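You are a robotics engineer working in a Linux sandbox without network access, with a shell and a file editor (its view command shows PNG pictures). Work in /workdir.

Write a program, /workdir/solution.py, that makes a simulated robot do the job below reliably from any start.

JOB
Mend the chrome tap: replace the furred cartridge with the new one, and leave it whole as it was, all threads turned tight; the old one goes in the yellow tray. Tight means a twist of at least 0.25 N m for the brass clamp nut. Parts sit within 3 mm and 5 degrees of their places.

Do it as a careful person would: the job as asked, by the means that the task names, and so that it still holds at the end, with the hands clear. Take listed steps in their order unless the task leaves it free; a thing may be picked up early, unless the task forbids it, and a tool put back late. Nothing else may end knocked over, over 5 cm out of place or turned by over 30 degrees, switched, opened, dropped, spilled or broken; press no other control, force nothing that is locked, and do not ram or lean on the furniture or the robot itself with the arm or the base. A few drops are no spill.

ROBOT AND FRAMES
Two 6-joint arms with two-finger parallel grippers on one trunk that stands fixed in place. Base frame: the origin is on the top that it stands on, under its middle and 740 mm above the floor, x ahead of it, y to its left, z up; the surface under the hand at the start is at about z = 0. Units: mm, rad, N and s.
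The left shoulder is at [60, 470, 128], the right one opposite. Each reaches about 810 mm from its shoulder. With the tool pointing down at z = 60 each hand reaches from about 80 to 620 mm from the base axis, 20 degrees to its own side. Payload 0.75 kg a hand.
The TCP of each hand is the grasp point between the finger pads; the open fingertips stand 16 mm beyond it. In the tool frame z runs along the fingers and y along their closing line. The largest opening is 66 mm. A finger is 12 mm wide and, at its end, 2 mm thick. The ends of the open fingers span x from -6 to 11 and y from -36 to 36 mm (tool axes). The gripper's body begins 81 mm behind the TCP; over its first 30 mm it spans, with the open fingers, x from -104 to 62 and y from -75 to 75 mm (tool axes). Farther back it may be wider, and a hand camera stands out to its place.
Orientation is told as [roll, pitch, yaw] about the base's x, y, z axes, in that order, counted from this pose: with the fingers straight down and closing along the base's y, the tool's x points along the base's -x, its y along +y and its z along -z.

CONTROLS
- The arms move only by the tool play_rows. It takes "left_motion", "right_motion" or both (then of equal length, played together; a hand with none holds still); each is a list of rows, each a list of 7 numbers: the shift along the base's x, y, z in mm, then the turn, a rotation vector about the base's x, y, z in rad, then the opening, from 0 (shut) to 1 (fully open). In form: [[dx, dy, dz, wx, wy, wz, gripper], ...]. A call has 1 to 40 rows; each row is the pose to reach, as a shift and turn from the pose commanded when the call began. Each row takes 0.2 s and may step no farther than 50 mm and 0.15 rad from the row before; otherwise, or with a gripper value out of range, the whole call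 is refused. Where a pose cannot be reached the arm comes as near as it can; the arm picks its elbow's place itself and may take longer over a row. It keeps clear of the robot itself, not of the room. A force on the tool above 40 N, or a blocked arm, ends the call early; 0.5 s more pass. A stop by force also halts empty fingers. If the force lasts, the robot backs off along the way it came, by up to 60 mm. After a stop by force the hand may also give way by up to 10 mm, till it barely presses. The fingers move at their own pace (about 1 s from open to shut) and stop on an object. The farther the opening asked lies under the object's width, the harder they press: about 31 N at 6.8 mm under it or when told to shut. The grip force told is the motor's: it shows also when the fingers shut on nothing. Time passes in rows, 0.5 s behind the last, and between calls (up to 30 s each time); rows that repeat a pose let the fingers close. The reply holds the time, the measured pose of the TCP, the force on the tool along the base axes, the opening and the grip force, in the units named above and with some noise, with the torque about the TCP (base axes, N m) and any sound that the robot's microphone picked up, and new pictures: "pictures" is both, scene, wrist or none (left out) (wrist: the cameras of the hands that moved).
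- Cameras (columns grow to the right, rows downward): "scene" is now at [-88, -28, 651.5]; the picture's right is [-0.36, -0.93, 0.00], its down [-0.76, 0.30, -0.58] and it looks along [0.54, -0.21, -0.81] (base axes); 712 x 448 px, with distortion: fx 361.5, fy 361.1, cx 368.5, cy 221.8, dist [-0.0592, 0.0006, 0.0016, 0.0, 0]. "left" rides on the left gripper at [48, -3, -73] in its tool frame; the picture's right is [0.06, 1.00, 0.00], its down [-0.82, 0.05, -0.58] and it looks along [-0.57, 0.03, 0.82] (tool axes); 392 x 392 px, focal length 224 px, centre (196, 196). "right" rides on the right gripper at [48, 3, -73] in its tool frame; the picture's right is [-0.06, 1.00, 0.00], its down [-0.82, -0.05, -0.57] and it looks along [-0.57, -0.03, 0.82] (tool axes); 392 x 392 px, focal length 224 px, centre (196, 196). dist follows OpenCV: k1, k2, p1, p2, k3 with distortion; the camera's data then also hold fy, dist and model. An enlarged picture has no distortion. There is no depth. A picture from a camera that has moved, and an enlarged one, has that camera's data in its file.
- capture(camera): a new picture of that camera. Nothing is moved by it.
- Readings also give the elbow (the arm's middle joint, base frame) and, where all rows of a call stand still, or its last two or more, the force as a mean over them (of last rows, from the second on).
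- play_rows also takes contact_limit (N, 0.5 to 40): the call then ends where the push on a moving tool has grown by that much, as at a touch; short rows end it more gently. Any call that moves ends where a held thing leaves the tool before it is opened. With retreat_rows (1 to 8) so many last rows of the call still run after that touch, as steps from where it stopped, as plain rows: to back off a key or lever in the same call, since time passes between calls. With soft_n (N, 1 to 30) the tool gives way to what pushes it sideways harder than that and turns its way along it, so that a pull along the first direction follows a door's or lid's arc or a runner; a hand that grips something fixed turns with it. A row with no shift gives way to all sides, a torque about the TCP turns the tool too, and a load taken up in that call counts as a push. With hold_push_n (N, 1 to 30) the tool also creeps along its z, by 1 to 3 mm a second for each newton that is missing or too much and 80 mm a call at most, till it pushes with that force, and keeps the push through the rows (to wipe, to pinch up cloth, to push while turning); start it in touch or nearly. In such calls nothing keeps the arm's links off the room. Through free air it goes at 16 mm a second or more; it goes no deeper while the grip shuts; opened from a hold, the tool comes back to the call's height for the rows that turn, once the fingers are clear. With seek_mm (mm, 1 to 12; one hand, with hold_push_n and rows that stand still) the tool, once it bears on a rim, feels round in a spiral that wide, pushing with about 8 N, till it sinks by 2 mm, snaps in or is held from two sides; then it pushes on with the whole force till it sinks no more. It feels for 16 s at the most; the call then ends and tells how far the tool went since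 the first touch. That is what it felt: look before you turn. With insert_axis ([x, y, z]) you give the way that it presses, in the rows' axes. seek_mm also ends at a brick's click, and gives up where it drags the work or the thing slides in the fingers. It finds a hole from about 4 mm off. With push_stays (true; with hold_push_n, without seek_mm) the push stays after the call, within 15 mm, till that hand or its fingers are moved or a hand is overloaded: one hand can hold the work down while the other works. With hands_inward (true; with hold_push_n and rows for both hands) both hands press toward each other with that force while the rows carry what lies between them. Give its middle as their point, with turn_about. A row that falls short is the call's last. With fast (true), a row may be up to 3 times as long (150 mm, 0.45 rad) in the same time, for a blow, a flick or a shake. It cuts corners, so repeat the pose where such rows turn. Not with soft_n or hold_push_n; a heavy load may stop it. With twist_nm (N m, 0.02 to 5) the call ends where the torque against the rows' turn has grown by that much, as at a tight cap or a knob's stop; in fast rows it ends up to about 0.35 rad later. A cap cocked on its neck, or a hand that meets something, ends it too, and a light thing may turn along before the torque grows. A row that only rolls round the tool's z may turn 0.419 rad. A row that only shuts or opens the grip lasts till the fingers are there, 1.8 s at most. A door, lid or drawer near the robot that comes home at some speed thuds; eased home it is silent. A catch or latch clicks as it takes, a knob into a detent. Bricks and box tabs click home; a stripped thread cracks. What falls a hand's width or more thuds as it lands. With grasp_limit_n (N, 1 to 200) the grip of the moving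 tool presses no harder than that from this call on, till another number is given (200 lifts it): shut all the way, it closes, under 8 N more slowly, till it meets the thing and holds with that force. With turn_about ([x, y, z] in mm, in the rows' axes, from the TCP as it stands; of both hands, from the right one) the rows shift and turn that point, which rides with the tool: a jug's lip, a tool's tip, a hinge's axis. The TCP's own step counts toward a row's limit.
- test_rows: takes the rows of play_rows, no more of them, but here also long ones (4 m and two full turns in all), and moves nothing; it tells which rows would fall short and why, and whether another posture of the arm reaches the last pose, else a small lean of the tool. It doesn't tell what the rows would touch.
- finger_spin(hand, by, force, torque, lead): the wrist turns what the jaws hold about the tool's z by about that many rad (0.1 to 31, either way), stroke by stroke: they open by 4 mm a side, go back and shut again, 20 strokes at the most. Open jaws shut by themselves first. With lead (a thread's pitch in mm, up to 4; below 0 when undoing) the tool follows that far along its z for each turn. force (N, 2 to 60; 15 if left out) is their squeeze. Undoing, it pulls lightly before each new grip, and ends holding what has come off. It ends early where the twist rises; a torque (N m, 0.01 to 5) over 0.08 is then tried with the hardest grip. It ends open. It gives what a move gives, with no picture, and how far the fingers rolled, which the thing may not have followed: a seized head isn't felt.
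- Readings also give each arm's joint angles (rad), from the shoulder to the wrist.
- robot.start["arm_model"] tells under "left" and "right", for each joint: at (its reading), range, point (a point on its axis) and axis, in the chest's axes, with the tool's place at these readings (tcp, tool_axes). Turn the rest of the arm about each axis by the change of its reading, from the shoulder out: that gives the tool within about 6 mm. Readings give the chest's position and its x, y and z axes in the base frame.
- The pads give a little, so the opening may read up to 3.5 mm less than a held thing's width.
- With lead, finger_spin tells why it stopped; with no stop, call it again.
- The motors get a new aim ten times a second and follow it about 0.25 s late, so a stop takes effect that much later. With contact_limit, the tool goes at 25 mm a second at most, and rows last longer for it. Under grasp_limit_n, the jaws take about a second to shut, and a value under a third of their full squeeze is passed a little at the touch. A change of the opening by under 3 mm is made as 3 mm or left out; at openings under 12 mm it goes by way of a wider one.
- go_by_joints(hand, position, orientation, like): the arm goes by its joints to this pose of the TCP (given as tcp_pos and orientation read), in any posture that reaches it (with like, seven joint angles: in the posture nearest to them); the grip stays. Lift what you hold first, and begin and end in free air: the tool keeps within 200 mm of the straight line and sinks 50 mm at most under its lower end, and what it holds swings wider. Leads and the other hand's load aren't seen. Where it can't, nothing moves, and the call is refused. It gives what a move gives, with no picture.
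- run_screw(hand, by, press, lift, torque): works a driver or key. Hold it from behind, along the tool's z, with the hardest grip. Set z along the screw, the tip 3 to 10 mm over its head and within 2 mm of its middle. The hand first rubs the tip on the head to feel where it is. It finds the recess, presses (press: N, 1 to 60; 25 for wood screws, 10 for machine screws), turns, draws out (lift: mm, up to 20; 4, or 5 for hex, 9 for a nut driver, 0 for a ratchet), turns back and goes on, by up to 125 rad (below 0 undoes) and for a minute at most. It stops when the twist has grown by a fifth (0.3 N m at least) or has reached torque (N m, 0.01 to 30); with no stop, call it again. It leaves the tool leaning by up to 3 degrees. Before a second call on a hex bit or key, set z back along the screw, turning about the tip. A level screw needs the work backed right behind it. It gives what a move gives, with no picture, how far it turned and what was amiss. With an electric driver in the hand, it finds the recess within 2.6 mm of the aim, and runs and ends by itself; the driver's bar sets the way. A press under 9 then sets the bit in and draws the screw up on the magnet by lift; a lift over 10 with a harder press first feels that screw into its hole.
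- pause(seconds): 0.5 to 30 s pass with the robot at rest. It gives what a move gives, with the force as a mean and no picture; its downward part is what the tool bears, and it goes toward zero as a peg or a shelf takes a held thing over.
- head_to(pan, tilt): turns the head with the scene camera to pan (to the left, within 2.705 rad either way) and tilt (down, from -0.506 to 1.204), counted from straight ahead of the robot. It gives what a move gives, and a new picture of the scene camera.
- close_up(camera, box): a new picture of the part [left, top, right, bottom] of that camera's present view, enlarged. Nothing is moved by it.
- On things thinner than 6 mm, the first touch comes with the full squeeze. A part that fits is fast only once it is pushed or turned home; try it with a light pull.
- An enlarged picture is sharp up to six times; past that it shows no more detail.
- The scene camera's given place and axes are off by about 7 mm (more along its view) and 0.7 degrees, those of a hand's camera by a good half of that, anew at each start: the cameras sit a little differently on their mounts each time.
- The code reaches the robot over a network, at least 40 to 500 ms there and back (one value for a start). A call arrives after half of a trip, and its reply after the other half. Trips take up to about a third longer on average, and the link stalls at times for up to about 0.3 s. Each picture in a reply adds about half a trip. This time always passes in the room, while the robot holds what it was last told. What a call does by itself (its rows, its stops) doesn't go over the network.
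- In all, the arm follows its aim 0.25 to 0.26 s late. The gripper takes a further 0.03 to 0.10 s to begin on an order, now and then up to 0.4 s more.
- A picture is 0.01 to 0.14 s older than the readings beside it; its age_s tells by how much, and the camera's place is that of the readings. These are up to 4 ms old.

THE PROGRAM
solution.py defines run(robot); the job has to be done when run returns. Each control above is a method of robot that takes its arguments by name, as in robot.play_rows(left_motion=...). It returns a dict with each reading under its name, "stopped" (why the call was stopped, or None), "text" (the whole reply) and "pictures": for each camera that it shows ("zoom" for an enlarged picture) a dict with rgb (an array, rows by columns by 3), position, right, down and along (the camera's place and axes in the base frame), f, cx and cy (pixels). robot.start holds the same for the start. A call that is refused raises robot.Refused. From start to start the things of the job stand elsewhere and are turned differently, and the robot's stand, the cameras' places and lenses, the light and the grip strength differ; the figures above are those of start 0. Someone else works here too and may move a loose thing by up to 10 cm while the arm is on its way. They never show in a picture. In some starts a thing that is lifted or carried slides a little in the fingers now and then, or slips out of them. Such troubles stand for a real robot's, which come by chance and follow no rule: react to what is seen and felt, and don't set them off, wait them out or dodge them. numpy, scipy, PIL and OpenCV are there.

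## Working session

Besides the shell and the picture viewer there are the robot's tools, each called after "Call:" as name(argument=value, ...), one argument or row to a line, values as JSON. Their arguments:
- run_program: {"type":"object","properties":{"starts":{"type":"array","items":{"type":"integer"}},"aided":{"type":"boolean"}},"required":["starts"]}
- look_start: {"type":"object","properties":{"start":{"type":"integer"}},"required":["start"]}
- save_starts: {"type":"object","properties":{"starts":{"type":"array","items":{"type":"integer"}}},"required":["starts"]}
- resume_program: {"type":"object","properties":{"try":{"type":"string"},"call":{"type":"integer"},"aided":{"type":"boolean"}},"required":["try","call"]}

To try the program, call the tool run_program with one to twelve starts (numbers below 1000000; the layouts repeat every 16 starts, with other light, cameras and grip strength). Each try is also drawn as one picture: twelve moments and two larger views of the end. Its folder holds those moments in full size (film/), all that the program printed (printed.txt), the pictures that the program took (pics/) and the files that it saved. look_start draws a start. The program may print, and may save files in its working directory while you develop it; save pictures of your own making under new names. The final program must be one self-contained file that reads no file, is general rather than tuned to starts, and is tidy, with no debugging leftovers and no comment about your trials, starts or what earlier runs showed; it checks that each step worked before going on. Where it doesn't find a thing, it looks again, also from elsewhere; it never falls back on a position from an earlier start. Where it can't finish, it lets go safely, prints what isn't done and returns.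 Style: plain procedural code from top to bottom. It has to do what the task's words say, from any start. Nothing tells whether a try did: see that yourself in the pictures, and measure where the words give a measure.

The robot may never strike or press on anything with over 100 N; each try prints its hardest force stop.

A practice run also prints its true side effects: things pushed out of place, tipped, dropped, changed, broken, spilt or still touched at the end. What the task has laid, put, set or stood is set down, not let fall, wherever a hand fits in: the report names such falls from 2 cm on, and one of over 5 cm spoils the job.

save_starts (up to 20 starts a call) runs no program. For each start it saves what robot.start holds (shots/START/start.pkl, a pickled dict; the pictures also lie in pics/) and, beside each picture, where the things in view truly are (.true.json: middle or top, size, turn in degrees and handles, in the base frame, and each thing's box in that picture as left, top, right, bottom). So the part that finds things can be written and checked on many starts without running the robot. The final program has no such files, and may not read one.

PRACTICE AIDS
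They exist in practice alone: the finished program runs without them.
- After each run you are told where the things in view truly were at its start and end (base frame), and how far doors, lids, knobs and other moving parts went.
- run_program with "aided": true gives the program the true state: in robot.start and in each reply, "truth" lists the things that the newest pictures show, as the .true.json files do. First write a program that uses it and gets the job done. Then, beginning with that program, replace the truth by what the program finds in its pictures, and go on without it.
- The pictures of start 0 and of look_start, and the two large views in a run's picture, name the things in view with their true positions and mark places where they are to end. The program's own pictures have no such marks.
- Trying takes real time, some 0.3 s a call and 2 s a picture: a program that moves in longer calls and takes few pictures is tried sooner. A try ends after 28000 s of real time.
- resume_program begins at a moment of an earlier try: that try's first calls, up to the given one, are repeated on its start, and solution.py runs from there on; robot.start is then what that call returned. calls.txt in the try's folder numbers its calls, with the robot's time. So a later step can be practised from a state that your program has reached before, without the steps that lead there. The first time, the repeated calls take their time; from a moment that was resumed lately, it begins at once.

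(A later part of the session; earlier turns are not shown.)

```bash
cd /workdir; cp dev/old/final_v57.py solution.py; sed -n 1,420p dev/final.py
```

```text
"""Mend the mixer tap: strip it, exchange the cartridge, and build it up again.

The left hand takes lever, shroud, nut and ring off and puts them back; the right hand exchanges the cartridges.
The arms' readings are several millimetres and degrees off, so each arm is first calibrated against the grain of the
granite slab under the tap. From then on places are told in the tap's frame: the origin is under the slab's middle,
x leads away from the robot, y to its left, and z is the base frame's. Poses are 4 x 4 matrices, lengths are in mm.
"""
import cv2
import numpy as np
from scipy.ndimage import map_coordinates
from scipy.optimize import least_squares
from scipy.spatial.transform import Rotation

# The workplace
MAT_Z, SLAB_Z, TRAY_Z = 9., 29., 39.
SLAB = np.array([65., 90.])  # half sizes of the slab
MAP = np.array([90., 115.])  # half sizes of the map that is made of it
RES = 2.                     # map pixels per mm
STEM_TOP = 158.
THREAD_START = 137.5         # height of the nut's top where its thread takes
PITCH = 1.5
TIGHT = .5                   # twist for the nut, N m; about .1 of it is the wrist's own friction

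# Each part is told from the middle of its top face.
#   arcs, flanks, dots, boxes, pairs: its edges; an arc is (radius, height, from, to), in degrees from the side that faces
#       the camera, a flank (radius, bottom, top), a box (half length, half width, height), a pair a line and its mirror image
#   tint: its red and blue against its green, as logarithms, beyond the mat's
#   hold, slant, width: the height of the pads on it, the fingers' tilt, and what the gripper then reads
#   meets, guided, seat: the heights of its top where it first may touch the tap, where the tap guides it, and at home
#   slack: how far above its seat it may stay before it is pressed or turned home
PARTS = dict(
    lever=dict(arcs=[(22.2, 0, -60, 60), (24.25, -2, 0, 360)], dots=[-6.13, 6.13], radius=24, height=26, tint=(.16, .03),
               hold=-3, slant=10, width=46.7, meets=184, guided=174, seat=165, slack=5),
    shroud=dict(arcs=[(25.25, 0, 0, 360), (9.8, 0, 0, 360)], radius=25, height=38, tint=(.16, .03),
                hold=-14, slant=8, width=48.7, meets=171, guided=142, seat=139, slack=6),
    nut=dict(arcs=[(21.25, 0, 0, 360), (9.6, 0, 0, 360)], radius=21, height=27, tint=(.37, -.57),
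             hold=-5, slant=8, width=40.3, meets=162, guided=139, seat=133, slack=7),
    ring=dict(arcs=[(16.15, 0, 0, 360), (16.15, -9, -65, 65), (9.6, -1, -70, 70), (9.5, -8, 130, 230)],
              radius=16, height=9, tint=(1.1, -.17),
              hold=8, slant=5, width=30., meets=160, guided=147, seat=129, slack=3),
    cartridge=dict(arcs=[(12.5, -23.3, -100, 100), (12.5, -61, -70, 70), (9, -23.3, -70, 70), (9, -.7, -100, 100)],
                   flanks=[(12.5, -61, -23.3), (9, -23.3, -1)], radius=14, height=65.5, tint=(-.55, .65),
                   hold=-3, slant=28, width=16.5, meets=179, guided=168, seat=143.5, slack=9),
    stem=dict(arcs=[(12.5, -23.3, -90, 90), (9, -23.3, -70, 70), (9, -.7, -110, 110)], boxes=[(4.2, 4.2, 13.8)],
              pairs=[((1.3, 4.6, 0), (1.3, 8.1, 0)), ((-1.3, 4.6, 0), (-1.3, 8.1, 0)), ((-1.3, 8.1, 0), (1.3, 8.1, 0))]),
    tray=dict(boxes=[(45, 55, 0), (40, 50, 0)], radius=48, height=30, tint=(.45, -1.)))

# The robot
DOWN = np.diag([-1., 1., -1.])                       # the tool's axes with the fingers straight down
TURNING = [0, 1, 3, 4, 5, 6]                         # the readings that belong to real joints
FRICTION = np.array([1.5, 12, 7, 4, 5, 3]) / 1000    # how far each joint trails its aim, rad
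GIVE = np.array([5, 6.5, 6.5, 30, 19, 30]) / 1000    # how far each joint yields, rad per N m
STRAIGHTEST = .6                                     # the elbow is kept bent at least this far
PADS = 4.                                            # the pads' middle along the tool's x
VIEW = [49, 0, 343, 294]                             # the useful part of a hand camera's picture

# Where the hands go
YAW = -35.                                           # of the left hand at the tap, degrees
BESIDE = (-30, 110)                                  # the left hand's way between tap and mat leads over here
PLACES = [(-95, 235), (0, 235), (-50, 150), (35, 145), (75, 230), (-135, 140)]  # for the parts taken off
AWAY = dict(left=np.array([-30., 40., 30.]), right=np.array([-25., -40., 20.]))  # the slope on which a hand leaves the tap
LOOKOUTS = [None, (-20, 190), (-130, 190)]           # the scene camera, then a hand's own over its side of the mat
STATIONS = dict(                                     # place, yaw and tilt of the tool for the calibration pictures
    left=[([-30, 90, 205], -70, 0), ([-10, 75, 200], -125, 0), ([-60, 40, 205], -25, 0), ([-70, 30, 205], 25, 0),
          ([-20, 30, 210], -50, 12), ([-50, 150, 200], -70, 15), ([-10, 150, 110], -90, 5), ([-90, 140, 100], -50, 10)],
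    right=[([-60, -110, 200], 60, 0), ([-30, -115, 190], 120, 0), ([-110, -70, 205], 5, 0), ([-50, -120, 200], 65, 15),
           ([-60, -150, 150], 70, 5), ([-120, -110, 140], 40, 0)])


class Trouble(Exception):
    """The job cannot go on."""


class Slipped(Trouble):
    """A part is not where it should be, and the step can be begun anew."""


# ---------------------------------------------------------------- poses

def pose(R, p):
    T = np.eye(4)
    T[:3, :3], T[:3, 3] = R, p
    return T


def inv(T):
    return pose(T[:3, :3].T, -T[:3, :3].T @ T[:3, 3])


def apply(T, points):
    return np.asarray(points, float) @ T[:3, :3].T + T[:3, 3]


def rotation(vector):
    return cv2.Rodrigues(np.asarray(vector, float))[0]


def small(v):
    """The pose given by a shift and a rotation vector."""
    return pose(Rotation.from_rotvec(v[3:]).as_matrix(), v[:3])


def gap(A, B):
    """The shift and rotation vector that lead from the pose B to the pose A."""
    return np.r_[A[:3, 3] - B[:3, 3], Rotation.from_matrix(A[:3, :3] @ B[:3, :3].T).as_rotvec()]


def moved(T, shift):
    return pose(T[:3, :3], T[:3, 3] + shift)


def at_height(T, z):
    return moved(T, [0, 0, z - T[2, 3]])


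def turned(T, degrees):
    """T turned about its own z axis."""
    return T @ small([0, 0, 0, 0, 0, np.radians(degrees)])


def heading(T):
    """The turn of a tool or part about the vertical, in degrees."""
    return np.degrees(np.arctan2(-T[0, 1], T[1, 1]))


def upright(xy, z, turn=0.):
    return pose(rotation([0, 0, np.radians(turn)]), [xy[0], xy[1], z])


def aimed(p, yaw, tilt=0.):
    """The tool pose at p, turned by yaw about the vertical, the fingers swung forward by tilt (degrees)."""
    return pose(rotation([0, 0, np.radians(yaw)]) @ rotation([0, -np.radians(tilt), 0]) @ DOWN, p)


def over(xy, z, yaw, tilt=0.):
    """The tool pose that has the middle of the pads over xy."""
    return aimed([xy[0], xy[1], z], yaw, tilt) @ pose(np.eye(3), [-PADS, 0, 0])


def holding(name, P, yaw, tilt=None):
    """The tool pose that grips the part standing at P."""
    return over(P[:2, 3], P[2, 3] + PARTS[name]['hold'], yaw, PARTS[name]['slant'] if tilt is None else tilt)


def rest_pose(hand):
    return aimed([-130, 230, 220], -45) if hand == 'left' else aimed([-130, -330, 230], 30)


# ---------------------------------------------------------------- cameras

def told_pose(pic):
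    """The camera's pose in the base frame, as the robot tells it."""
    return pose(Rotation.from_matrix(np.array([pic['right'], pic['down'], pic['along']]).T).as_matrix(), pic['position'])


def lens(pic):
    return np.array([[pic['f'], 0, pic['cx'] - .5], [0, pic.get('fy', pic['f']), pic['cy'] - .5], [0, 0, 1.]])


def project(K, T, points):
    c = apply(inv(T), points) @ K.T
    return c[..., :2] / np.maximum(c[..., 2:], 1e-6)


def project_distorted(pic, points):
    """The pixels of points in the camera's own frame, with the distortion of its lens."""
    distortion = np.array(pic.get('dist', np.zeros(5)), float)
    return cv2.projectPoints(np.reshape(points, (-1, 3)), np.zeros(3), np.zeros(3), lens(pic), distortion)[0][:, 0]


def box_round(job, points):
    """The box in the scene camera's view, of that view's shape, that holds these points."""
    pic = job['overview']
    px = project_distorted(pic, apply(inv(job['base'] @ told_pose(pic)), points))
    size = np.array(pic['rgb'].shape[1::-1], float)
    half = size / 2 * min(1, (np.ptp(px, axis=0) / size).max())
    middle = np.clip((px.min(0) + px.max(0)) / 2, half, size - half)
    return np.r_[middle - half, middle + half]


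def plane_to_pixels(K, T, z):
    """The homography from the level plane at z to the picture of a camera at T."""
    W = inv(T)
    return K @ np.c_[W[:3, 0], W[:3, 1], W[:3, 2] * z + W[:3, 3]]


def warp_points(H, xy):
    q = np.c_[xy, np.ones(len(xy))] @ H.T
    return q[:, :2] / q[:, 2:]


def top_view(img, H, half, res):
    """A picture redrawn on a plane: columns run along x, rows along y, both from -half."""
    A = np.array([[1 / res, 0, -half[0]], [0, 1 / res, -half[1]], [0, 0, 1]])
    size = tuple(int(2 * h * res) + 1 for h in half)
    return cv2.warpPerspective(img.astype(np.float32), H @ A, size, flags=cv2.INTER_LINEAR | cv2.WARP_INVERSE_MAP)


def sample(img, px):
    flat = px.reshape(-1, px.shape[-2], 2).astype(np.float32)
    return cv2.remap(img, flat[..., 0], flat[..., 1], cv2.INTER_LINEAR).reshape(px.shape[:-1] + img.shape[2:])


# ---------------------------------------------------------------- the slab as a landmark

def find_slab(pic):
    """The slab's middle and turn in the base frame, told from the teal mat that it stands on; None if that is not seen."""
    res, middle, half = .5, np.array([330., 0.]), np.array([330., 480.])
    x, y = np.meshgrid(*[np.arange(-h, h + 1e-6, 1 / res) + m for h, m in zip(half, middle)])
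    px = project_distorted(pic, apply(inv(told_pose(pic)), np.stack([x, y, np.full_like(x, MAT_Z)], -1)))
    top = cv2.GaussianBlur(sample(pic['rgb'].astype(np.float32), px.reshape(x.shape + (2,))), (0, 0), 1)
    green = np.log((top[..., 1] + 3) / (top[..., 0] + 3))
    green = (green - np.median(green[top[..., 1] > 30])) * (top[..., 1] > .8 * top[..., 2]) * (top[..., 1] > 15)
    for share in (.7, .6, .8, .5):
        teal = (green > share * cv2.blur(green, (120, 70)).max()).astype(np.uint8)
        teal = cv2.morphologyEx(teal, cv2.MORPH_OPEN, np.ones((3, 3), np.uint8))
        for contour in cv2.findContours(teal, cv2.RETR_EXTERNAL, cv2.CHAIN_APPROX_NONE)[0]:
            centre, size, angle = cv2.minAreaRect(contour)
            if abs(max(size) / res - 588) < 30 and abs(min(size) / res - 318) < 25:
                turn = np.radians((angle + 45) % 90 - 45)
                return np.array(centre) / res - half + middle + rotation([0, 0, turn])[:2, :2] @ [40, 0], turn
    return None


def square_up(img, H):
    """H shifted, turned and scaled till the slab's side edges and far edge lie where they belong, and what is left over."""
    probes = [((x, SLAB[1] * side), (0, side), 9) for x in (-18, 0, 18) for side in (-1, 1)]
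    probes += [((SLAB[0], y), (1, 0), 6) for y in (-50, 50)]
    for reach in (22, 5, 3):
        top = top_view(img, H, MAP, RES)
        core = top[int((MAP[1] - 60) * RES):int((MAP[1] + 60) * RES), int((MAP[0] - 35) * RES):int((MAP[0] + 35) * RES)]
        teal = top[..., 1] - np.median(core[..., 1] / (core[..., 0] + 1)) * top[..., 0]
        across = np.arange(-reach - 4, reach + 4.01, .25)
        rows, gaps = [], []
        for middle, normal, half in probes:
            middle, normal = np.array(middle, float), np.array(normal, float)
            along = np.linspace(-half, half, 25)[:, None] * [-normal[1], normal[0]]
            px = (middle + across[:, None, None] * normal + along + MAP) * RES
            profile = map_coordinates(teal, [px[..., 1], px[..., 0]], order=1, mode='nearest').mean(1)
            step = np.convolve(profile, np.r_[np.ones(8), -np.ones(8)], 'same')
            step[:16] = step[-16:] = 0
            i = int(np.argmax(step))
            low, high = profile[i - 10:i - 5].mean(), profile[i + 5:i + 10].mean()
            gaps.append(across[i + 5] - .125 - .25 * np.clip((profile[i - 5:i + 5] - low) / (high - low + 1e-6), 0, 1).sum())
            rows.append([normal[0], normal[1], middle @ normal, normal[1] * middle[0] - normal[0] * middle[1]])
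        fit = least_squares(lambda v: np.array(rows) @ v - gaps, np.zeros(4), loss='soft_l1', f_scale=.5)
        x, y, a, b = fit.x
        H = H @ np.array([[1 + a, -b, x], [b, 1 + a, y], [0, 0, 1]])
    return H, fit.fun


def grain(gray, res):
    root = np.sqrt(np.maximum(gray, 0) + 4)
    return cv2.GaussianBlur(root, (0, 0), .7 * res) - cv2.GaussianBlur(root, (0, 0), 4 * res)


def make_map(img, H):
    """The slab's grain from above, and the spots on it that are matched."""
    fine = grain(top_view(img.mean(2), H, MAP, RES), RES)
    spots = np.array([(x, y) for x in np.arange(-56, 57, 7.) for y in np.arange(-80, 81, 7.27)])
    return dict(rgb=img, H=H, fine=fine, coarse=fine[::2, ::2].copy(), spots=np.round(spots))


def match(slab, gray, K, T, res, size, reach, least):
    """Spots of the map and where the picture shows them on the slab's plane, if the camera is at T."""
    H, known = plane_to_pixels(K, T, SLAB_Z), slab['fine' if res == RES else 'coarse']
    scale = np.linalg.norm(T[:3, 3] - [0, 0, SLAB_Z]) / K[0, 0] * res
    if scale < .8:
        gray = cv2.GaussianBlur(gray, (0, 0), .45 / scale)
    shown = grain(top_view(gray, H, MAP + reach, res), res)
    h, r = int(size * res), int(reach * res)
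    spots, seen = [], []
    for xy in slab['spots'][::1 if reach < 8 else 2]:
        if (np.abs(xy) + size > SLAB).any():
            continue
        u, v = ((xy + MAP) * res).astype(int)
        patch = known[v - h:v + h + 1, u - h:u + h + 1]
        score = cv2.matchTemplate(shown[v - h:v + h + 2 * r + 1, u - h:u + h + 2 * r + 1], patch, cv2.TM_CCOEFF_NORMED)
        _, best, _, (i, j) = cv2.minMaxLoc(score)
        if best < least or not (0 < i < 2 * r and 0 < j < 2 * r):
            continue
        beside = (score[j, i - 1], score[j, i + 1]), (score[j - 1, i], score[j + 1, i])
        between = [.5 * (a - b) / (a + b - 2 * best - 1e-9) for a, b in beside]
        spots.append(xy)
        seen.append(xy + (np.array([i, j]) + between - r) / res)
    return np.array(spots).reshape(-1, 2), np.array(seen).reshape(-1, 2), H


def locate(slab, pic, guess, wide=True):
    """A camera's true pose T from the slab's grain, its uncertainty in degrees and the matches; None if too few."""
    gray, K, T = pic['rgb'].astype(np.float32).mean(2), lens(pic), guess
    rounds = [(1, 11, 45, .5, 3.), (1, 9, 10, .6, 1.2), (2, 7, 3, .75, .6), (2, 7, 2, .8, .4)]
    for res, size, reach, least, tolerance in rounds[0 if wide else 1:]:
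        spots, seen, H = match(slab, gray, K, T, res, size, reach, least)
        if len(spots) < 6:
            return None
        _, agree = cv2.estimateAffine2D(spots, seen, ransacReprojThreshold=tolerance, maxIters=3000)
        if agree is None or agree.sum() < 6:
            return None
        agree = agree.ravel() > 0 if reach > 2 else np.ones(len(agree), bool)
        spots, px = spots[agree], warp_points(H, seen[agree])
        points, mm = np.c_[spots, np.full(len(spots), SLAB_Z)], np.linalg.norm(T[:3, 3] - [0, 0, SLAB_Z]) / K[0, 0]
        prior = np.repeat([.01, 2.], 3) * tolerance / 3
        fit = least_squares(lambda v: np.r_[(project(K, T @ small(v), points) - px).ravel() * mm, v * prior], np.zeros(6),
                            loss='soft_l1', f_scale=tolerance / 4, x_scale=[100] * 3 + [1] * 3)
        T = T @ small(fit.x)
    misses = fit.fun[:-6].reshape(-1, 2)
    good = np.hypot(*misses.T) < .45
    if good.sum() < 12:
        return None
    covariance = np.linalg.inv(fit.jac.T @ fit.jac) * np.mean(misses[good] ** 2) * 4
    return dict(T=T, K=K, spots=spots[good], px=px[good], mm=mm, sigma=np.degrees(np.sqrt(np.trace(covariance[3:, 3:]))))


def true_shape(views):
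    """The stretch, shear and keystone of the map that make all views of it agree."""
    def bend(v):
        return np.array([[1 + v[0], v[1], 0], [0, 1, 0], [v[2] / 100, v[3] / 100, 1]])

    def gaps(v):
        out = [v[:4] * 5]
        for view, change in zip(views, v[4:].reshape(-1, 6)):
            points = np.c_[warp_points(bend(v), view['spots']), np.full(len(view['spots']), SLAB_Z)]
            out.append((project(view['K'], view['T'] @ small(change), points) - view['px']).ravel() * view['mm'])
        return np.concatenate(out)
    return bend(least_squares(gaps, np.zeros(4 + 6 * len(views)), x_scale='jac').x)


# ---------------------------------------------------------------- outlines and colours
# An outline is an array whose rows hold a point of an edge and the edge's direction there.

def line(a, b, n=12):
    a, b = np.array(a, float), np.array(b, float)
    return np.c_[a + np.linspace(.08, .92, n)[:, None] * (b - a), np.tile((b - a) / np.linalg.norm(b - a), (n, 1))]


def circle(r, z, start=0, end=360, n=60):
    a = np.radians(np.linspace(start, end, n, endpoint=False))
    return np.c_[r * np.cos(a), r * np.sin(a), np.full(n, z), -np.sin(a), np.cos(a), np.zeros(n)]


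def finger_outline(width):
    """The edges of the fingertips at this opening, in the tool's frame."""
    edges = []
    for side in (-1, 1):
        mirror = np.array([1, side, 1.])
        front, back = np.array([4.8, width / 2, 16]), np.array([-4.8, width / 2 - .1, 16])
        ends = (front, back), (front + [0, 2, 0], front + [3.52, 8.41, -16]), (back, back + [-6.19, 1.67, -16])
        edges += [line(a * mirror, b * mirror) for a, b in ends]
    return np.vstack(edges) + [4.05, 0, -.8, 0, 0, 0]


def outline_of(part, P, eye):
    """The edges that a part at the pose P shows to an eye."""
    x, y, _ = apply(inv(P), eye)
    facing = [circle(r, z, a, b, int(np.clip(r * (b - a) / 100, 16, 70))) for r, z, a, b in part.get('arcs', [])]
    for r, low, high in part.get('flanks', []):
        a = np.arccos(r / max(r, np.hypot(x, y)))
        for foot in r * np.array([[np.cos(a), -np.sin(a)], [np.cos(a), np.sin(a)]]):
            facing.append(line(np.r_[foot, low], np.r_[foot, high], int((high - low) / 2)))
    fixed = [circle(3, 0, n=20) + [0, offset, 0, 0, 0, 0] for offset in part.get('dots', [])]
    for a, b, z in part.get('boxes', []):
        corners = [(a, b, z), (-a, b, z), (-a, -b, z), (a, -b, z)]
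        fixed += [line(corners[i - 1], corners[i]) for i in range(4)]
    for a, b in np.array(part.get('pairs', [])):
        fixed += [line(a * mirror, b * mirror, max(8, int(np.linalg.norm(b - a) / 3))) for mirror in ([1, 1, 1], [1, -1, 1])]
    groups = (turned(P, np.degrees(np.arctan2(y, x))), facing), (P, fixed)
    return np.vstack([np.c_[apply(Q, edge[:, :3]), edge[:, 3:] @ Q[:3, :3].T] for Q, edges in groups for edge in edges])


def drawn(K, T, outline):
    """The pixels of an outline and their normals, for a camera at T."""
    px = project(K, T, outline[..., :3])
    along = project(K, T, outline[..., :3] + .05 * outline[..., 3:]) - px
    return px, along[..., ::-1] * [1, -1] / (np.linalg.norm(along, axis=-1, keepdims=True) + 1e-12)


def slopes(pic, blur):
    root = cv2.GaussianBlur(np.sqrt(pic['rgb'].astype(np.float32) + 4), (0, 0), blur)
    return cv2.Sobel(root, cv2.CV_32F, 1, 0, scale=.125 * blur), cv2.Sobel(root, cv2.CV_32F, 0, 1, scale=.125 * blur)


def edge_strength(slope, px, normal):
    """How strongly the colour changes at these pixels across, and not along, the expected edge; 1 is a clear edge."""
    gx, gy = sample(slope[0], px), sample(slope[1], px)
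    nx, ny = normal[..., :1], normal[..., 1:]
    return 4 * np.maximum(np.linalg.norm(gx * nx + gy * ny, axis=-1) - np.linalg.norm(gy * nx - gx * ny, axis=-1), 0)


def fit_outline(views, spread, tries=(), reaches=(8, 5, 3, 2)):
    """The numbers v that lay outlines on the pictures' edges, and the share of the outlines that was seen.

    Each view is a picture and a function of v that gives pixels and normals. The best of the tries is refined;
    spread tells how far from zero each number is expected.
    """
    spread, v = np.array(spread, float), np.zeros(len(spread))
    if len(tries):
        coarse = [(slopes(pic, 2.), draw) for pic, draw in views]
        scores = [np.mean([np.minimum(edge_strength(slope, *draw(t)), 1).mean() for slope, draw in coarse]) for t in tries]
        v = np.array(tries[int(np.argmax(scores))], float)
    fine = [(slopes(pic, 1.2), draw) for pic, draw in views]
    for reach in reaches:
        across, marks = np.arange(-reach, reach + .01, .25), []
        for slope, draw in fine:
            px, normal = draw(v)
            strength = edge_strength(slope, px[:, None] + across[:, None] * normal[:, None], normal[:, None])
            i = np.argmax(strength * (1 - .5 * (across / reach) ** 2), 1)
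            weight = np.clip(strength[np.arange(len(i)), i] / .4, 0, 1) * (np.abs(across[i]) < reach)
            marks.append((draw, px + across[i, None] * normal, normal, weight))

        def gaps(u):
            return np.concatenate([((draw(u * spread)[0] - at) * n).sum(1) * w for draw, at, n, w in marks] + [.3 * u])
        fit = least_squares(gaps, v / spread, loss='cauchy', f_scale=max(.6, reach / 4), diff_step=1e-4, x_scale=1.)
        v = fit.x * spread
    weight = np.concatenate([mark[3] for mark in marks])
    return v, np.mean((np.abs(fit.fun[:len(weight)]) < 1.2 * weight) & (weight > .4))


def grid(reach, step):
    axes = [np.arange(-np.ceil(r / step), np.ceil(r / step) + 1) * step for r in reach]
```

```bash
cd /workdir; sed -n 420,860p dev/final.py
```

```text
    axes = [np.arange(-np.ceil(r / step), np.ceil(r / step) + 1) * step for r in reach]
    return np.stack(np.meshgrid(*axes), -1).reshape(-1, len(reach))


def scan(pic, slope, outline, shifts):
    """How well an outline lies on the picture's edges at each of these shifts."""
    scores = []
    for some in np.array_split(shifts, len(shifts) // 2000 + 1):
        px, normal = drawn(lens(pic), pic['T'], outline + np.c_[some, 0 * some][:, None])
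        scores.append(np.minimum(edge_strength(slope, px, normal), 1).mean(1))
    return np.concatenate(scores)


def fit_part(pic, part, guess, reach, freedom=(0, 0, 0), turns=(0,)):
    """The pose of a part near the guess, and the share of its outline that was seen.

    It is sought within reach along its own axes and at each of the turns (degrees);
    freedom tells how far it may then lean and turn (rad).
    """
    K, eye = lens(pic), pic['T'][:3, 3]
    scale = K[0, 0] / np.linalg.norm(guess[:3, 3] - eye)
    wide = np.array(reach) * (np.array(reach) > 1)
    step = max(2.5 / scale, (np.prod(2 * wide[wide > 0]) * len(turns) / 20000) ** (1 / (wide > 0).sum()))
    shifts, slope = grid(wide, step) @ guess[:3, :3].T, slopes(pic, .8 * step * scale)
    scores = np.array([scan(pic, slope, outline_of(part, turned(guess, turn), eye), shifts) for turn in turns])
    i, j = np.unravel_index(np.argmax(scores), scores.shape)

    def placed(v):
        return turned(moved(guess, shifts[j]) @ small(np.r_[v[:5], 0]), turns[i] + np.degrees(v[5]))
    spread = np.maximum(np.r_[np.minimum(reach, 5), freedom], [1e-3] * 3 + [1e-5] * 3)
    v, seen = fit_outline([(pic, lambda v: drawn(K, pic['T'], outline_of(part, placed(v), eye)))], spread, reaches=(4, 3, 2))
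    return placed(v), seen


def colours_at(pic, P, points):
    return sample(cv2.blur(pic['rgb'].astype(np.float32), (5, 5)), project(lens(pic), pic['T'], apply(P, points)))


def colour_match(pic, name):
    """Places on and round the mat, and how well a patch of the part's colour and size shows at each."""
    part, middle, half = PARTS[name], np.array([-40., 0.]), np.array([230., 380.])
    z = MAT_Z + (25 if name == 'cartridge' else part['height'])
    top = top_view(pic['rgb'], plane_to_pixels(lens(pic), moved(pic['T'], np.r_[-middle, 0]), z), half, .5)
    colour, shown = np.log((top[..., ::2] + 8) / (top[..., 1:2] + 8)), top.max(2) > 0
    y, x = np.mgrid[:len(top), :top.shape[1]] * 2 - half[::-1, None, None]
    on_mat = colour[shown & (np.abs(x) < 150) & (np.abs(y) < 280)]
    mat = np.median(on_mat[on_mat[:, 0] <= np.median(on_mat[:, 0])], 0) if len(on_mat) else 0
    unlike = (colour - mat - part['tint']) / np.maximum(np.linalg.norm(part['tint']), [0, .45])
    like = shown * np.clip(1.3 - 1.7 * np.linalg.norm(unlike, axis=2), 0, 1)
    r = np.hypot(*np.mgrid[-32:33, -32:33]) * 2 - part['radius']
    inside, outside = r < 0, (r > 5) & (r < 15)
    score = cv2.filter2D(like.astype(np.float32), -1, inside / inside.sum() - outside / outside.sum())
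    return np.stack([x, y], -1) + middle, score


def colour_spots(pic, name):
    """The places where the part may be, by its colour, the likeliest first."""
    places, score = colour_match(pic, name)
    spots = []
    while len(spots) < 4 and score.max() > .15:
        spots.append(places[np.unravel_index(np.argmax(score), score.shape)])
        score[np.linalg.norm(places - spots[-1], axis=2) < 1.6 * PARTS[name]['radius']] = 0
    return spots


# ---------------------------------------------------------------- the arms and their errors
# All that is known is kept in the dict job: the newest readings (now), the sounds heard, the base frame's pose in the
# tap's frame (base), the slab's map, the tap's axis, the places of the loose parts, and a dict for each arm.

def act(job, control, **arguments):
    reply = getattr(job['robot'], control)(**arguments)
    if 'left_tcp_pos' in reply:
        job['now'] = reply
    job['heard'] += ' '.join(text for text in reply['text'].split('\n') if text.startswith('heard'))
    return reply


def picture(job, camera, box=None):
    if box is None:
        return act(job, 'capture', camera=camera)['pictures'][camera]
    return act(job, 'close_up', camera=camera, box=[int(round(b)) for b in box])['pictures']['zoom']


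def read_pose(job, hand):
    """The tool's pose in the base frame, as the robot tells it."""
    now = job['now']
    return pose(Rotation.from_euler('xyz', now[hand + '_orientation']).as_matrix() @ DOWN, now[hand + '_tcp_pos'])


def opening(job, hand):
    return job['now'][hand + '_gripper_width']


def new_arm(job, hand):
    """An arm's geometry and state: mount is its camera's pose on the tool, axis the tool's z as last commanded."""
    start = job['now']
    model, chest = start['arm_model'][hand], np.array(start['chest position'], float)
    at, points, axes, limits = (np.array(model[key], float)[TURNING] for key in ('at', 'point', 'axis', 'range'))
    return dict(at=at, points=points + chest, axes=axes / np.linalg.norm(axes, axis=1, keepdims=True), range=limits,
                home=pose(Rotation.from_matrix(np.array(model['tool_axes']).T).as_matrix(), np.array(model['tcp']) + chest),
                mount=inv(read_pose(job, hand)) @ told_pose(start['pictures'][hand]),
                errors=np.zeros(24), trim=np.eye(4), views=[], grip=1., axis=DOWN[:, 2], load=None)


def chain(arm, q):
    """The tool's pose in the base frame and the Jacobian, for a faultless arm at the joint angles q."""
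    T, axes, points = np.eye(4), [], []
    for angle, axis, point in zip(q - arm['at'], arm['axes'], arm['points']):
        axes.append(T[:3, :3] @ axis)
        points.append(apply(T, point))
        R = rotation(axis * angle)
        T = T @ pose(R, point - R @ point)
    T = T @ arm['home']
    return T, np.r_[np.cross(axes, T[:3, 3] - points).T, np.transpose(axes)]


def joints(job, hand):
    """The joint readings, made to agree with the finer reading of the tool's pose."""
    q, weight = np.array(job['now'][hand + '_joint angles'], float)[TURNING], np.repeat([1., 200.], 3)
    T, J = chain(job[hand], q)
    J = J * weight[:, None]
    return q + np.linalg.solve(J.T @ J + 3000 * np.eye(6), J.T @ (gap(read_pose(job, hand), T) * weight))


def bent_tool(job, arm, q, errors):
    """The tool in the tap's frame, given the joints' offsets and sag and the errors of foot and flange."""
    T, J = chain(arm, q)
    load = -(J[:3] + np.cross(J[3:].T, -110 * T[:3, 2]).T)[2] / 500
    bent = chain(arm, q + errors[:6] + errors[6:12] * load)[0]
    return small(errors[12:18]) @ job['base'] @ bent @ small(np.r_[errors[18:21], 0, 0, 0])


def tool_at(job, hand, q):
    return job[hand]['trim'] @ bent_tool(job, job[hand], q, job[hand]['errors'])


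def tool(job, hand):
    """The tool's true pose."""
    return tool_at(job, hand, joints(job, hand))


def calibrate(job, hand):
    """Fit the arm's errors, and its camera's turn about the fingertips, to the pictures of the slab."""
    arm, tips = job[hand], pose(np.eye(3), [0, 0, 16])
    spread = np.r_[[.05] * 6, .001, .03, .05, .03, .03, .001, 8, 8, 8, .006, .006, .02, .3, .3, .7, .007, .007, .007]

    def camera(errors):
        return tips @ small(np.r_[0, 0, 0, errors[21:]]) @ inv(tips) @ arm['finger_mount']

    def gaps(u):
        misses = [gap(bent_tool(job, arm, view['q'], u * spread) @ camera(u * spread), view['T']) / max(1, view['sigma'] / .15)
                  for view in arm['views']]
        return np.r_[np.ravel(misses / np.repeat([.4, .0017], 3)), u]
    errors = spread * least_squares(gaps, arm['errors'] / spread, loss='soft_l1', f_scale=2., max_nfev=12).x
    arm.update(errors=errors, trim=np.eye(4), mount=camera(errors))


def joints_for(job, hand, goal, q=None):
    """Joint angles that bring the true tool to the goal, and what is left over in mm; far out the tool leans."""
    arm, weight = job[hand], np.repeat([1., 45.], 3)
    q = joints(job, hand) if q is None else q
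    for _ in range(30):
        miss, J = gap(goal, tool_at(job, hand, q)) * weight, chain(arm, q)[1] * weight[:, None]
        step = np.linalg.solve(J.T @ J + 2 * np.eye(6), J.T @ miss)
        if q[2] + step[2] < STRAIGHTEST:
            others, bend = J * (np.arange(6) != 2), STRAIGHTEST - q[2]
            step = np.linalg.solve(others.T @ others + 2 * np.eye(6), others.T @ (miss - J[:, 2] * bend))
            step[2] = bend
        q = np.clip(q + step / max(1, np.abs(step).max() / .4), *arm['range'].T)
        if np.abs(step).max() < 1e-4:
            break
    return q, np.linalg.norm(miss)


def lag(job, hand, q):
    """How far friction holds each joint behind its aim, as the motors' torques tell."""
    T, J = chain(job[hand], q)
    at_wrist = J[:3] + np.cross(J[3:].T, -199.7 * T[:3, 2]).T
    return -GIVE * (at_wrist.T @ job['now'][hand + '_contact_force'] / 1000 + J[3:].T @ job['now'][hand + '_wrist_torque'])


def bearing(job, hand, xy):
    """The direction from the hand's shoulder to a place, in degrees."""
    x, y = np.array(xy) - apply(job['base'], job[hand]['points'][0])[:2]
    return np.degrees(np.arctan2(y, x))


# ---------------------------------------------------------------- moves

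def play(job, hand, rows, fingers=None, **options):
    arm = job[hand]
    if fingers is not None:
        arm['grip'] = float(fingers)
    reply = act(job, 'play_rows', **{hand + '_motion': [[float(x) for x in row] + [arm['grip']] for row in rows]}, **options)
    reset = 'the measured one' in reply['text']
    arm['axis'] = read_pose(job, hand)[:3, 2] if reset else rotation(rows[-1][3:]) @ arm['axis']
    return reply


def grip(job, hand, fingers):
    """Set the fingers, from 0 (shut) to 1 (open), and give the width that they come to."""
    if fingers:
        job[hand]['load'] = None
    play(job, hand, [np.zeros(6)], fingers)
    return opening(job, hand)


def ramp(change, pace):
    n = max(1, int(np.ceil(max(np.linalg.norm(change[:3]) / min(pace, 30), np.linalg.norm(change[3:]) / min(.095, pace / 180)))))
    return [change * (i + 1) / n for i in range(n)]


def rows_to(job, hand, goal, pace):
    """Rows that take the true tool straight to the goal, each joint's aim leading by what its friction takes."""
    arm, start, q = job[hand], tool(job, hand), joints(job, hand)
    behind = np.clip(lag(job, hand, q), -FRICTION, FRICTION)
    rows, moving, stirred = [np.zeros(6)], np.zeros(6), np.zeros(6)
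    for step in ramp(gap(goal, start), pace):
        on_way, last = pose(rotation(step[3:]) @ start[:3, :3], start[:3, 3] + step[:3]), q
        q, short = joints_for(job, hand, on_way, last)
        if short > 15:
            raise Trouble('the %s hand cannot reach %s' % (hand, on_way[:3, 3].round()))
        moving = np.clip(moving + (q - last) / .04, -1, 1)
        stirred = np.maximum(stirred, np.abs(moving))
        row, excess = gap(chain(arm, q + FRICTION * moving - stirred * behind)[0], read_pose(job, hand)), np.inf
        while excess > 1:
            stride = row - rows[-1]
            excess = max(np.linalg.norm(stride[:3]) / 48, np.linalg.norm(stride[3:]) / .135, 1)
            rows.append(rows[-1] + stride / excess)
    return rows[1:]


def row_for(job, hand, change):
    """The row that moves the true tool by a small shift and turn."""
    arm, here = job[hand], tool(job, hand)
    q = joints_for(job, hand, pose(rotation(change[3:]) @ here[:3, :3], here[:3, 3] + change[:3]))[0]
    return gap(chain(arm, q)[0], chain(arm, joints(job, hand))[0])


def go(job, hand, goal, pace=25., fingers=None):
    """Move the tool to the goal, at about pace mm a row; a move that a lost load cuts short is left at that."""
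    for _ in range(3):
        reply = play(job, hand, rows_to(job, hand, goal, pace), fingers)
        if np.linalg.norm(gap(goal, tool(job, hand))[:3]) < 30 or 'left the tool' in reply['text']:
            return
        if 'force' in (reply['stopped'] or ''):
            break
    raise Trouble('the %s hand does not get to %s' % (hand, goal[:3, 3].round()))


def settle(job, hand, goal, within=1.5):
    """Correct the tool's pose till it is at the goal."""
    for _ in range(4):
        miss = gap(goal, tool(job, hand))
        if np.linalg.norm(miss[:2]) < within and abs(miss[2]) < 1.7 * within and np.linalg.norm(miss[3:]) < .025:
            return
        go(job, hand, goal)


def approach(job, hand, goal, leg=14.):
    """Go straight up or down to the goal in short legs, righting the course after each."""
    for _ in range(3 + int(abs(tool(job, hand)[2, 3] - goal[2, 3]) / leg)):
        rest = tool(job, hand)[2, 3] - goal[2, 3]
        if abs(rest) < 4:
            return
        go(job, hand, moved(goal, [0, 0, rest * (1 - 1 / np.ceil(abs(rest) / leg))]), 7)


def creep(job, hand, goal, step=2.5):
    """Go straight up or down to the goal in small steps, righting the course at each; false if something is in the way."""
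    way, least, idle = np.sign(gap(goal, tool(job, hand))[2]), np.inf, 0
    while True:
        miss = gap(goal, tool(job, hand))
        rest, resisted = way * miss[2], -way * job['now'][hand + '_contact_force'][2] > 8.5 + way
        least, idle = (rest, 0) if rest < least - 1 else (least, idle + 1)
        if rest < (4 if resisted else 1) or idle > (1 if resisted else 7):
            return rest < 4
        stride = min(step, rest + 1.5) * np.clip(1.8 - 2 * np.hypot(*miss[:2]) / step, .4, 1)
        change = np.r_[.7 * np.clip(miss[:2], -3, 3), way * stride, np.clip(.4 * miss[3:], -.02, .02)]
        play(job, hand, [row_for(job, hand, change)])


def push_down(job, hand, force, rows=10, **options):
    down = row_for(job, hand, np.array([0, 0, -10., 0, 0, 0]))[:3]
    play(job, hand, [np.zeros(6)] * rows, hold_push_n=force, insert_axis=(down / np.linalg.norm(down)).tolist(), **options)


def roll(job, angle, pitch=0., pace=.4, **options):
    """Roll the left hand anticlockwise about its own axis, or the held part's, along a thread; gives why it stopped."""
    up, n = -job['left']['axis'], int(np.ceil(abs(angle) / pace))
    if job['left']['grip'] == 0:
        options['turn_about'] = (PADS * read_pose(job, 'left')[:3, 0]).tolist()
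    rows = [np.r_[up * pitch / (2 * np.pi), up] * angle * (i + 1) / n for i in range(max(n, 1))]
    return play(job, 'left', rows, **options)['stopped'] or ''


def wind_to(job, angle):
    """Roll the open left hand till its last joint reads angle; a wobble on the way shows where that joint's axis lies."""
    arm, whole = job['left'], angle - joints(job, 'left')[5]
    legs = int(np.ceil(abs(whole) / 3.2))
    for _ in range(legs):
        before = read_pose(job, 'left')[:3, 2]
        roll(job, whole / legs)
        wobble = read_pose(job, 'left')[:3, 2] - before
        if np.linalg.norm(wobble) > .025 and abs(whole) > 1.5:
            R = rotation(-arm['axis'] * whole / legs)
            axis = arm['axis'] + R @ np.linalg.pinv(R - np.eye(3), 1e-3) @ wobble
            arm['axis'] = axis / np.linalg.norm(axis)


def let_go(job, hand):
    """Open the hand and raise it; fingers that are shut on nothing rise first."""
    if opening(job, hand) > 5:
        grip(job, hand, 1)
    approach(job, hand, at_height(tool(job, hand), max(190, tool(job, hand)[2, 3])), 25)
    if job[hand]['grip'] < 1:
        grip(job, hand, 1)
    if hand == 'left' and abs(joints(job, hand)[5] - .4) > 1.5:
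        wind_to(job, .4)


def come_near_tap(job):
    go(job, 'left', moved(over(job['axis'], 190, YAW), AWAY['left']), 30, 1.)


def leave_tap(job, hand):
    go(job, hand, moved(tool(job, hand), AWAY[hand]), 12)


def withdraw(job, hand):
    """Take the hand up and away to its place of rest."""
    here = tool(job, hand)
    if np.linalg.norm(gap(rest_pose(hand), here)[:3]) < 30:
        return
    if here[2, 3] < 185:
        approach(job, hand, at_height(here, 190), 25 if np.hypot(*here[:2, 3]) < 90 else 200)
    if np.hypot(*here[:2, 3]) < 40:
        leave_tap(job, hand)
    go(job, hand, rest_pose(hand), 30)


# ---------------------------------------------------------------- getting ready

def map_slab(job):
    """Find the tap with the scene camera, set the tap's frame by it, and make a map of its slab."""
    for pan, tilt in ((0, .95), (0, .8), (.3, .95), (-.3, .95)):
        job['overview'] = act(job, 'head_to', pan=pan, tilt=tilt)['pictures']['scene']
        found = find_slab(job['overview'])
        if found is None:
            continue
        job['base'] = inv(upright(found[0], 0, np.degrees(found[1])))
        near = picture(job, 'scene', box_round(job, [(x, y, SLAB_Z) for x in (-88, 88) for y in (-113, 113)]))
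        H, misfit = square_up(near['rgb'], plane_to_pixels(lens(near), job['base'] @ told_pose(near), SLAB_Z))
        if np.abs(misfit).max() < 2:
            job['slab'] = make_map(near['rgb'], H)
            return
    raise Trouble('the tap was not found')


def find_fingers(job, hand):
    """Learn where the hand's camera sits from the fingertips in its pictures."""
    arm, side = job[hand], 1 if hand == 'left' else -1
    tries = [(x, y, z, 0, 0, 0) for x in np.arange(-12, 12.1, .75) for y in np.arange(-12, 12.1, .75) for z in range(-12, 13, 3)]
    for x, yaw in ((-100, -60), (-150, -10), (-60, -90)):
        go(job, hand, aimed([x, 200 * side, 200], yaw * side), 40)
        views = []
        for fingers in (.35, 1.):
            play(job, hand, [np.zeros(6)] * 2, fingers)
            pic = picture(job, hand, [88, 68, 304, 284])
            outline = finger_outline(opening(job, hand))
            views.append((pic, lambda v, K=lens(pic), outline=outline: drawn(K, arm['mount'] @ small(v), outline)))
        v, seen = fit_outline(views, [5, 5, 5, .004, .004, .007], tries)
        if seen > .7:
            arm['finger_mount'] = arm['mount'] = arm['mount'] @ small(v)
            return
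    raise Trouble('the %s camera does not make out its fingers' % hand)


def survey(job, hand):
    """Take pictures of the slab from several sides, and note the camera's true pose and the joint angles for each."""
    arm = job[hand]
    for station in STATIONS[hand]:
        if joints_for(job, hand, aimed(*station))[1] > 1:
            continue
        go(job, hand, aimed(*station), 35)
        act(job, 'pause', seconds=.5)
        pic, q = picture(job, hand, VIEW), joints(job, hand)
        view = locate(job['slab'], pic, tool_at(job, hand, q) @ arm['mount'])
        if view is not None:
            arm['views'].append(dict(view, q=q, pic=pic))
            if len(arm['views']) < 3:
                calibrate(job, hand)
    if len(arm['views']) < 4:
        raise Trouble('the %s camera does not make out the slab' % hand)


def refine_map(job, hand):
    """Take the scene camera's errors out of the map, by the hand camera's views of the slab."""
    views = job[hand]['views']
    for _ in range(2):
        rgb, H = job['slab']['rgb'], job['slab']['H']
        job['slab'] = make_map(rgb, square_up(rgb, H @ np.linalg.inv(true_shape(views)))[0])
        for view in views:
            view.update(locate(job['slab'], view['pic'], view['T'], False) or {})


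def get_ready(job):
    """Find the tap and calibrate both arms."""
    for hand in ('left', 'right'):
        job[hand] = new_arm(job, hand)
    for hand, side in (('left', 1), ('right', -1)):
        go(job, hand, aimed([210, 320 * side, 280], -45 * side), 30)
    map_slab(job)
    for hand in ('left', 'right'):
        find_fingers(job, hand)
        survey(job, hand)
        if hand == 'left':
            refine_map(job, hand)
        calibrate(job, hand)
        go(job, hand, rest_pose(hand), 30)


# ---------------------------------------------------------------- looking for parts

def look(job, hand, box=VIEW):
    """A picture of the hand's camera with its true pose T, which is checked against the slab where that shows."""
    act(job, 'pause', seconds=.5)
    arm, pic = job[hand], picture(job, hand, box)
    reckoned = bent_tool(job, arm, joints(job, hand), arm['errors'])
    view = locate(job['slab'], pic, tool(job, hand) @ arm['mount'], False) if box is VIEW else None
    if view is not None and view['sigma'] < (.7 if np.hypot(*reckoned[:2, 3]) < 40 else .3):
        arm['trim'] = small(gap(view['T'] @ inv(reckoned @ arm['mount']), np.eye(4)))
    pic['T'] = tool(job, hand) @ arm['mount']
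    return pic


def look_round(job, hand, lookout):
    """A wide picture of the mat: the hand camera's from over the lookout, or the scene camera's if there is none."""
    withdraw(job, hand)
    if lookout is not None:
        side = 1 if hand == 'left' else -1
```

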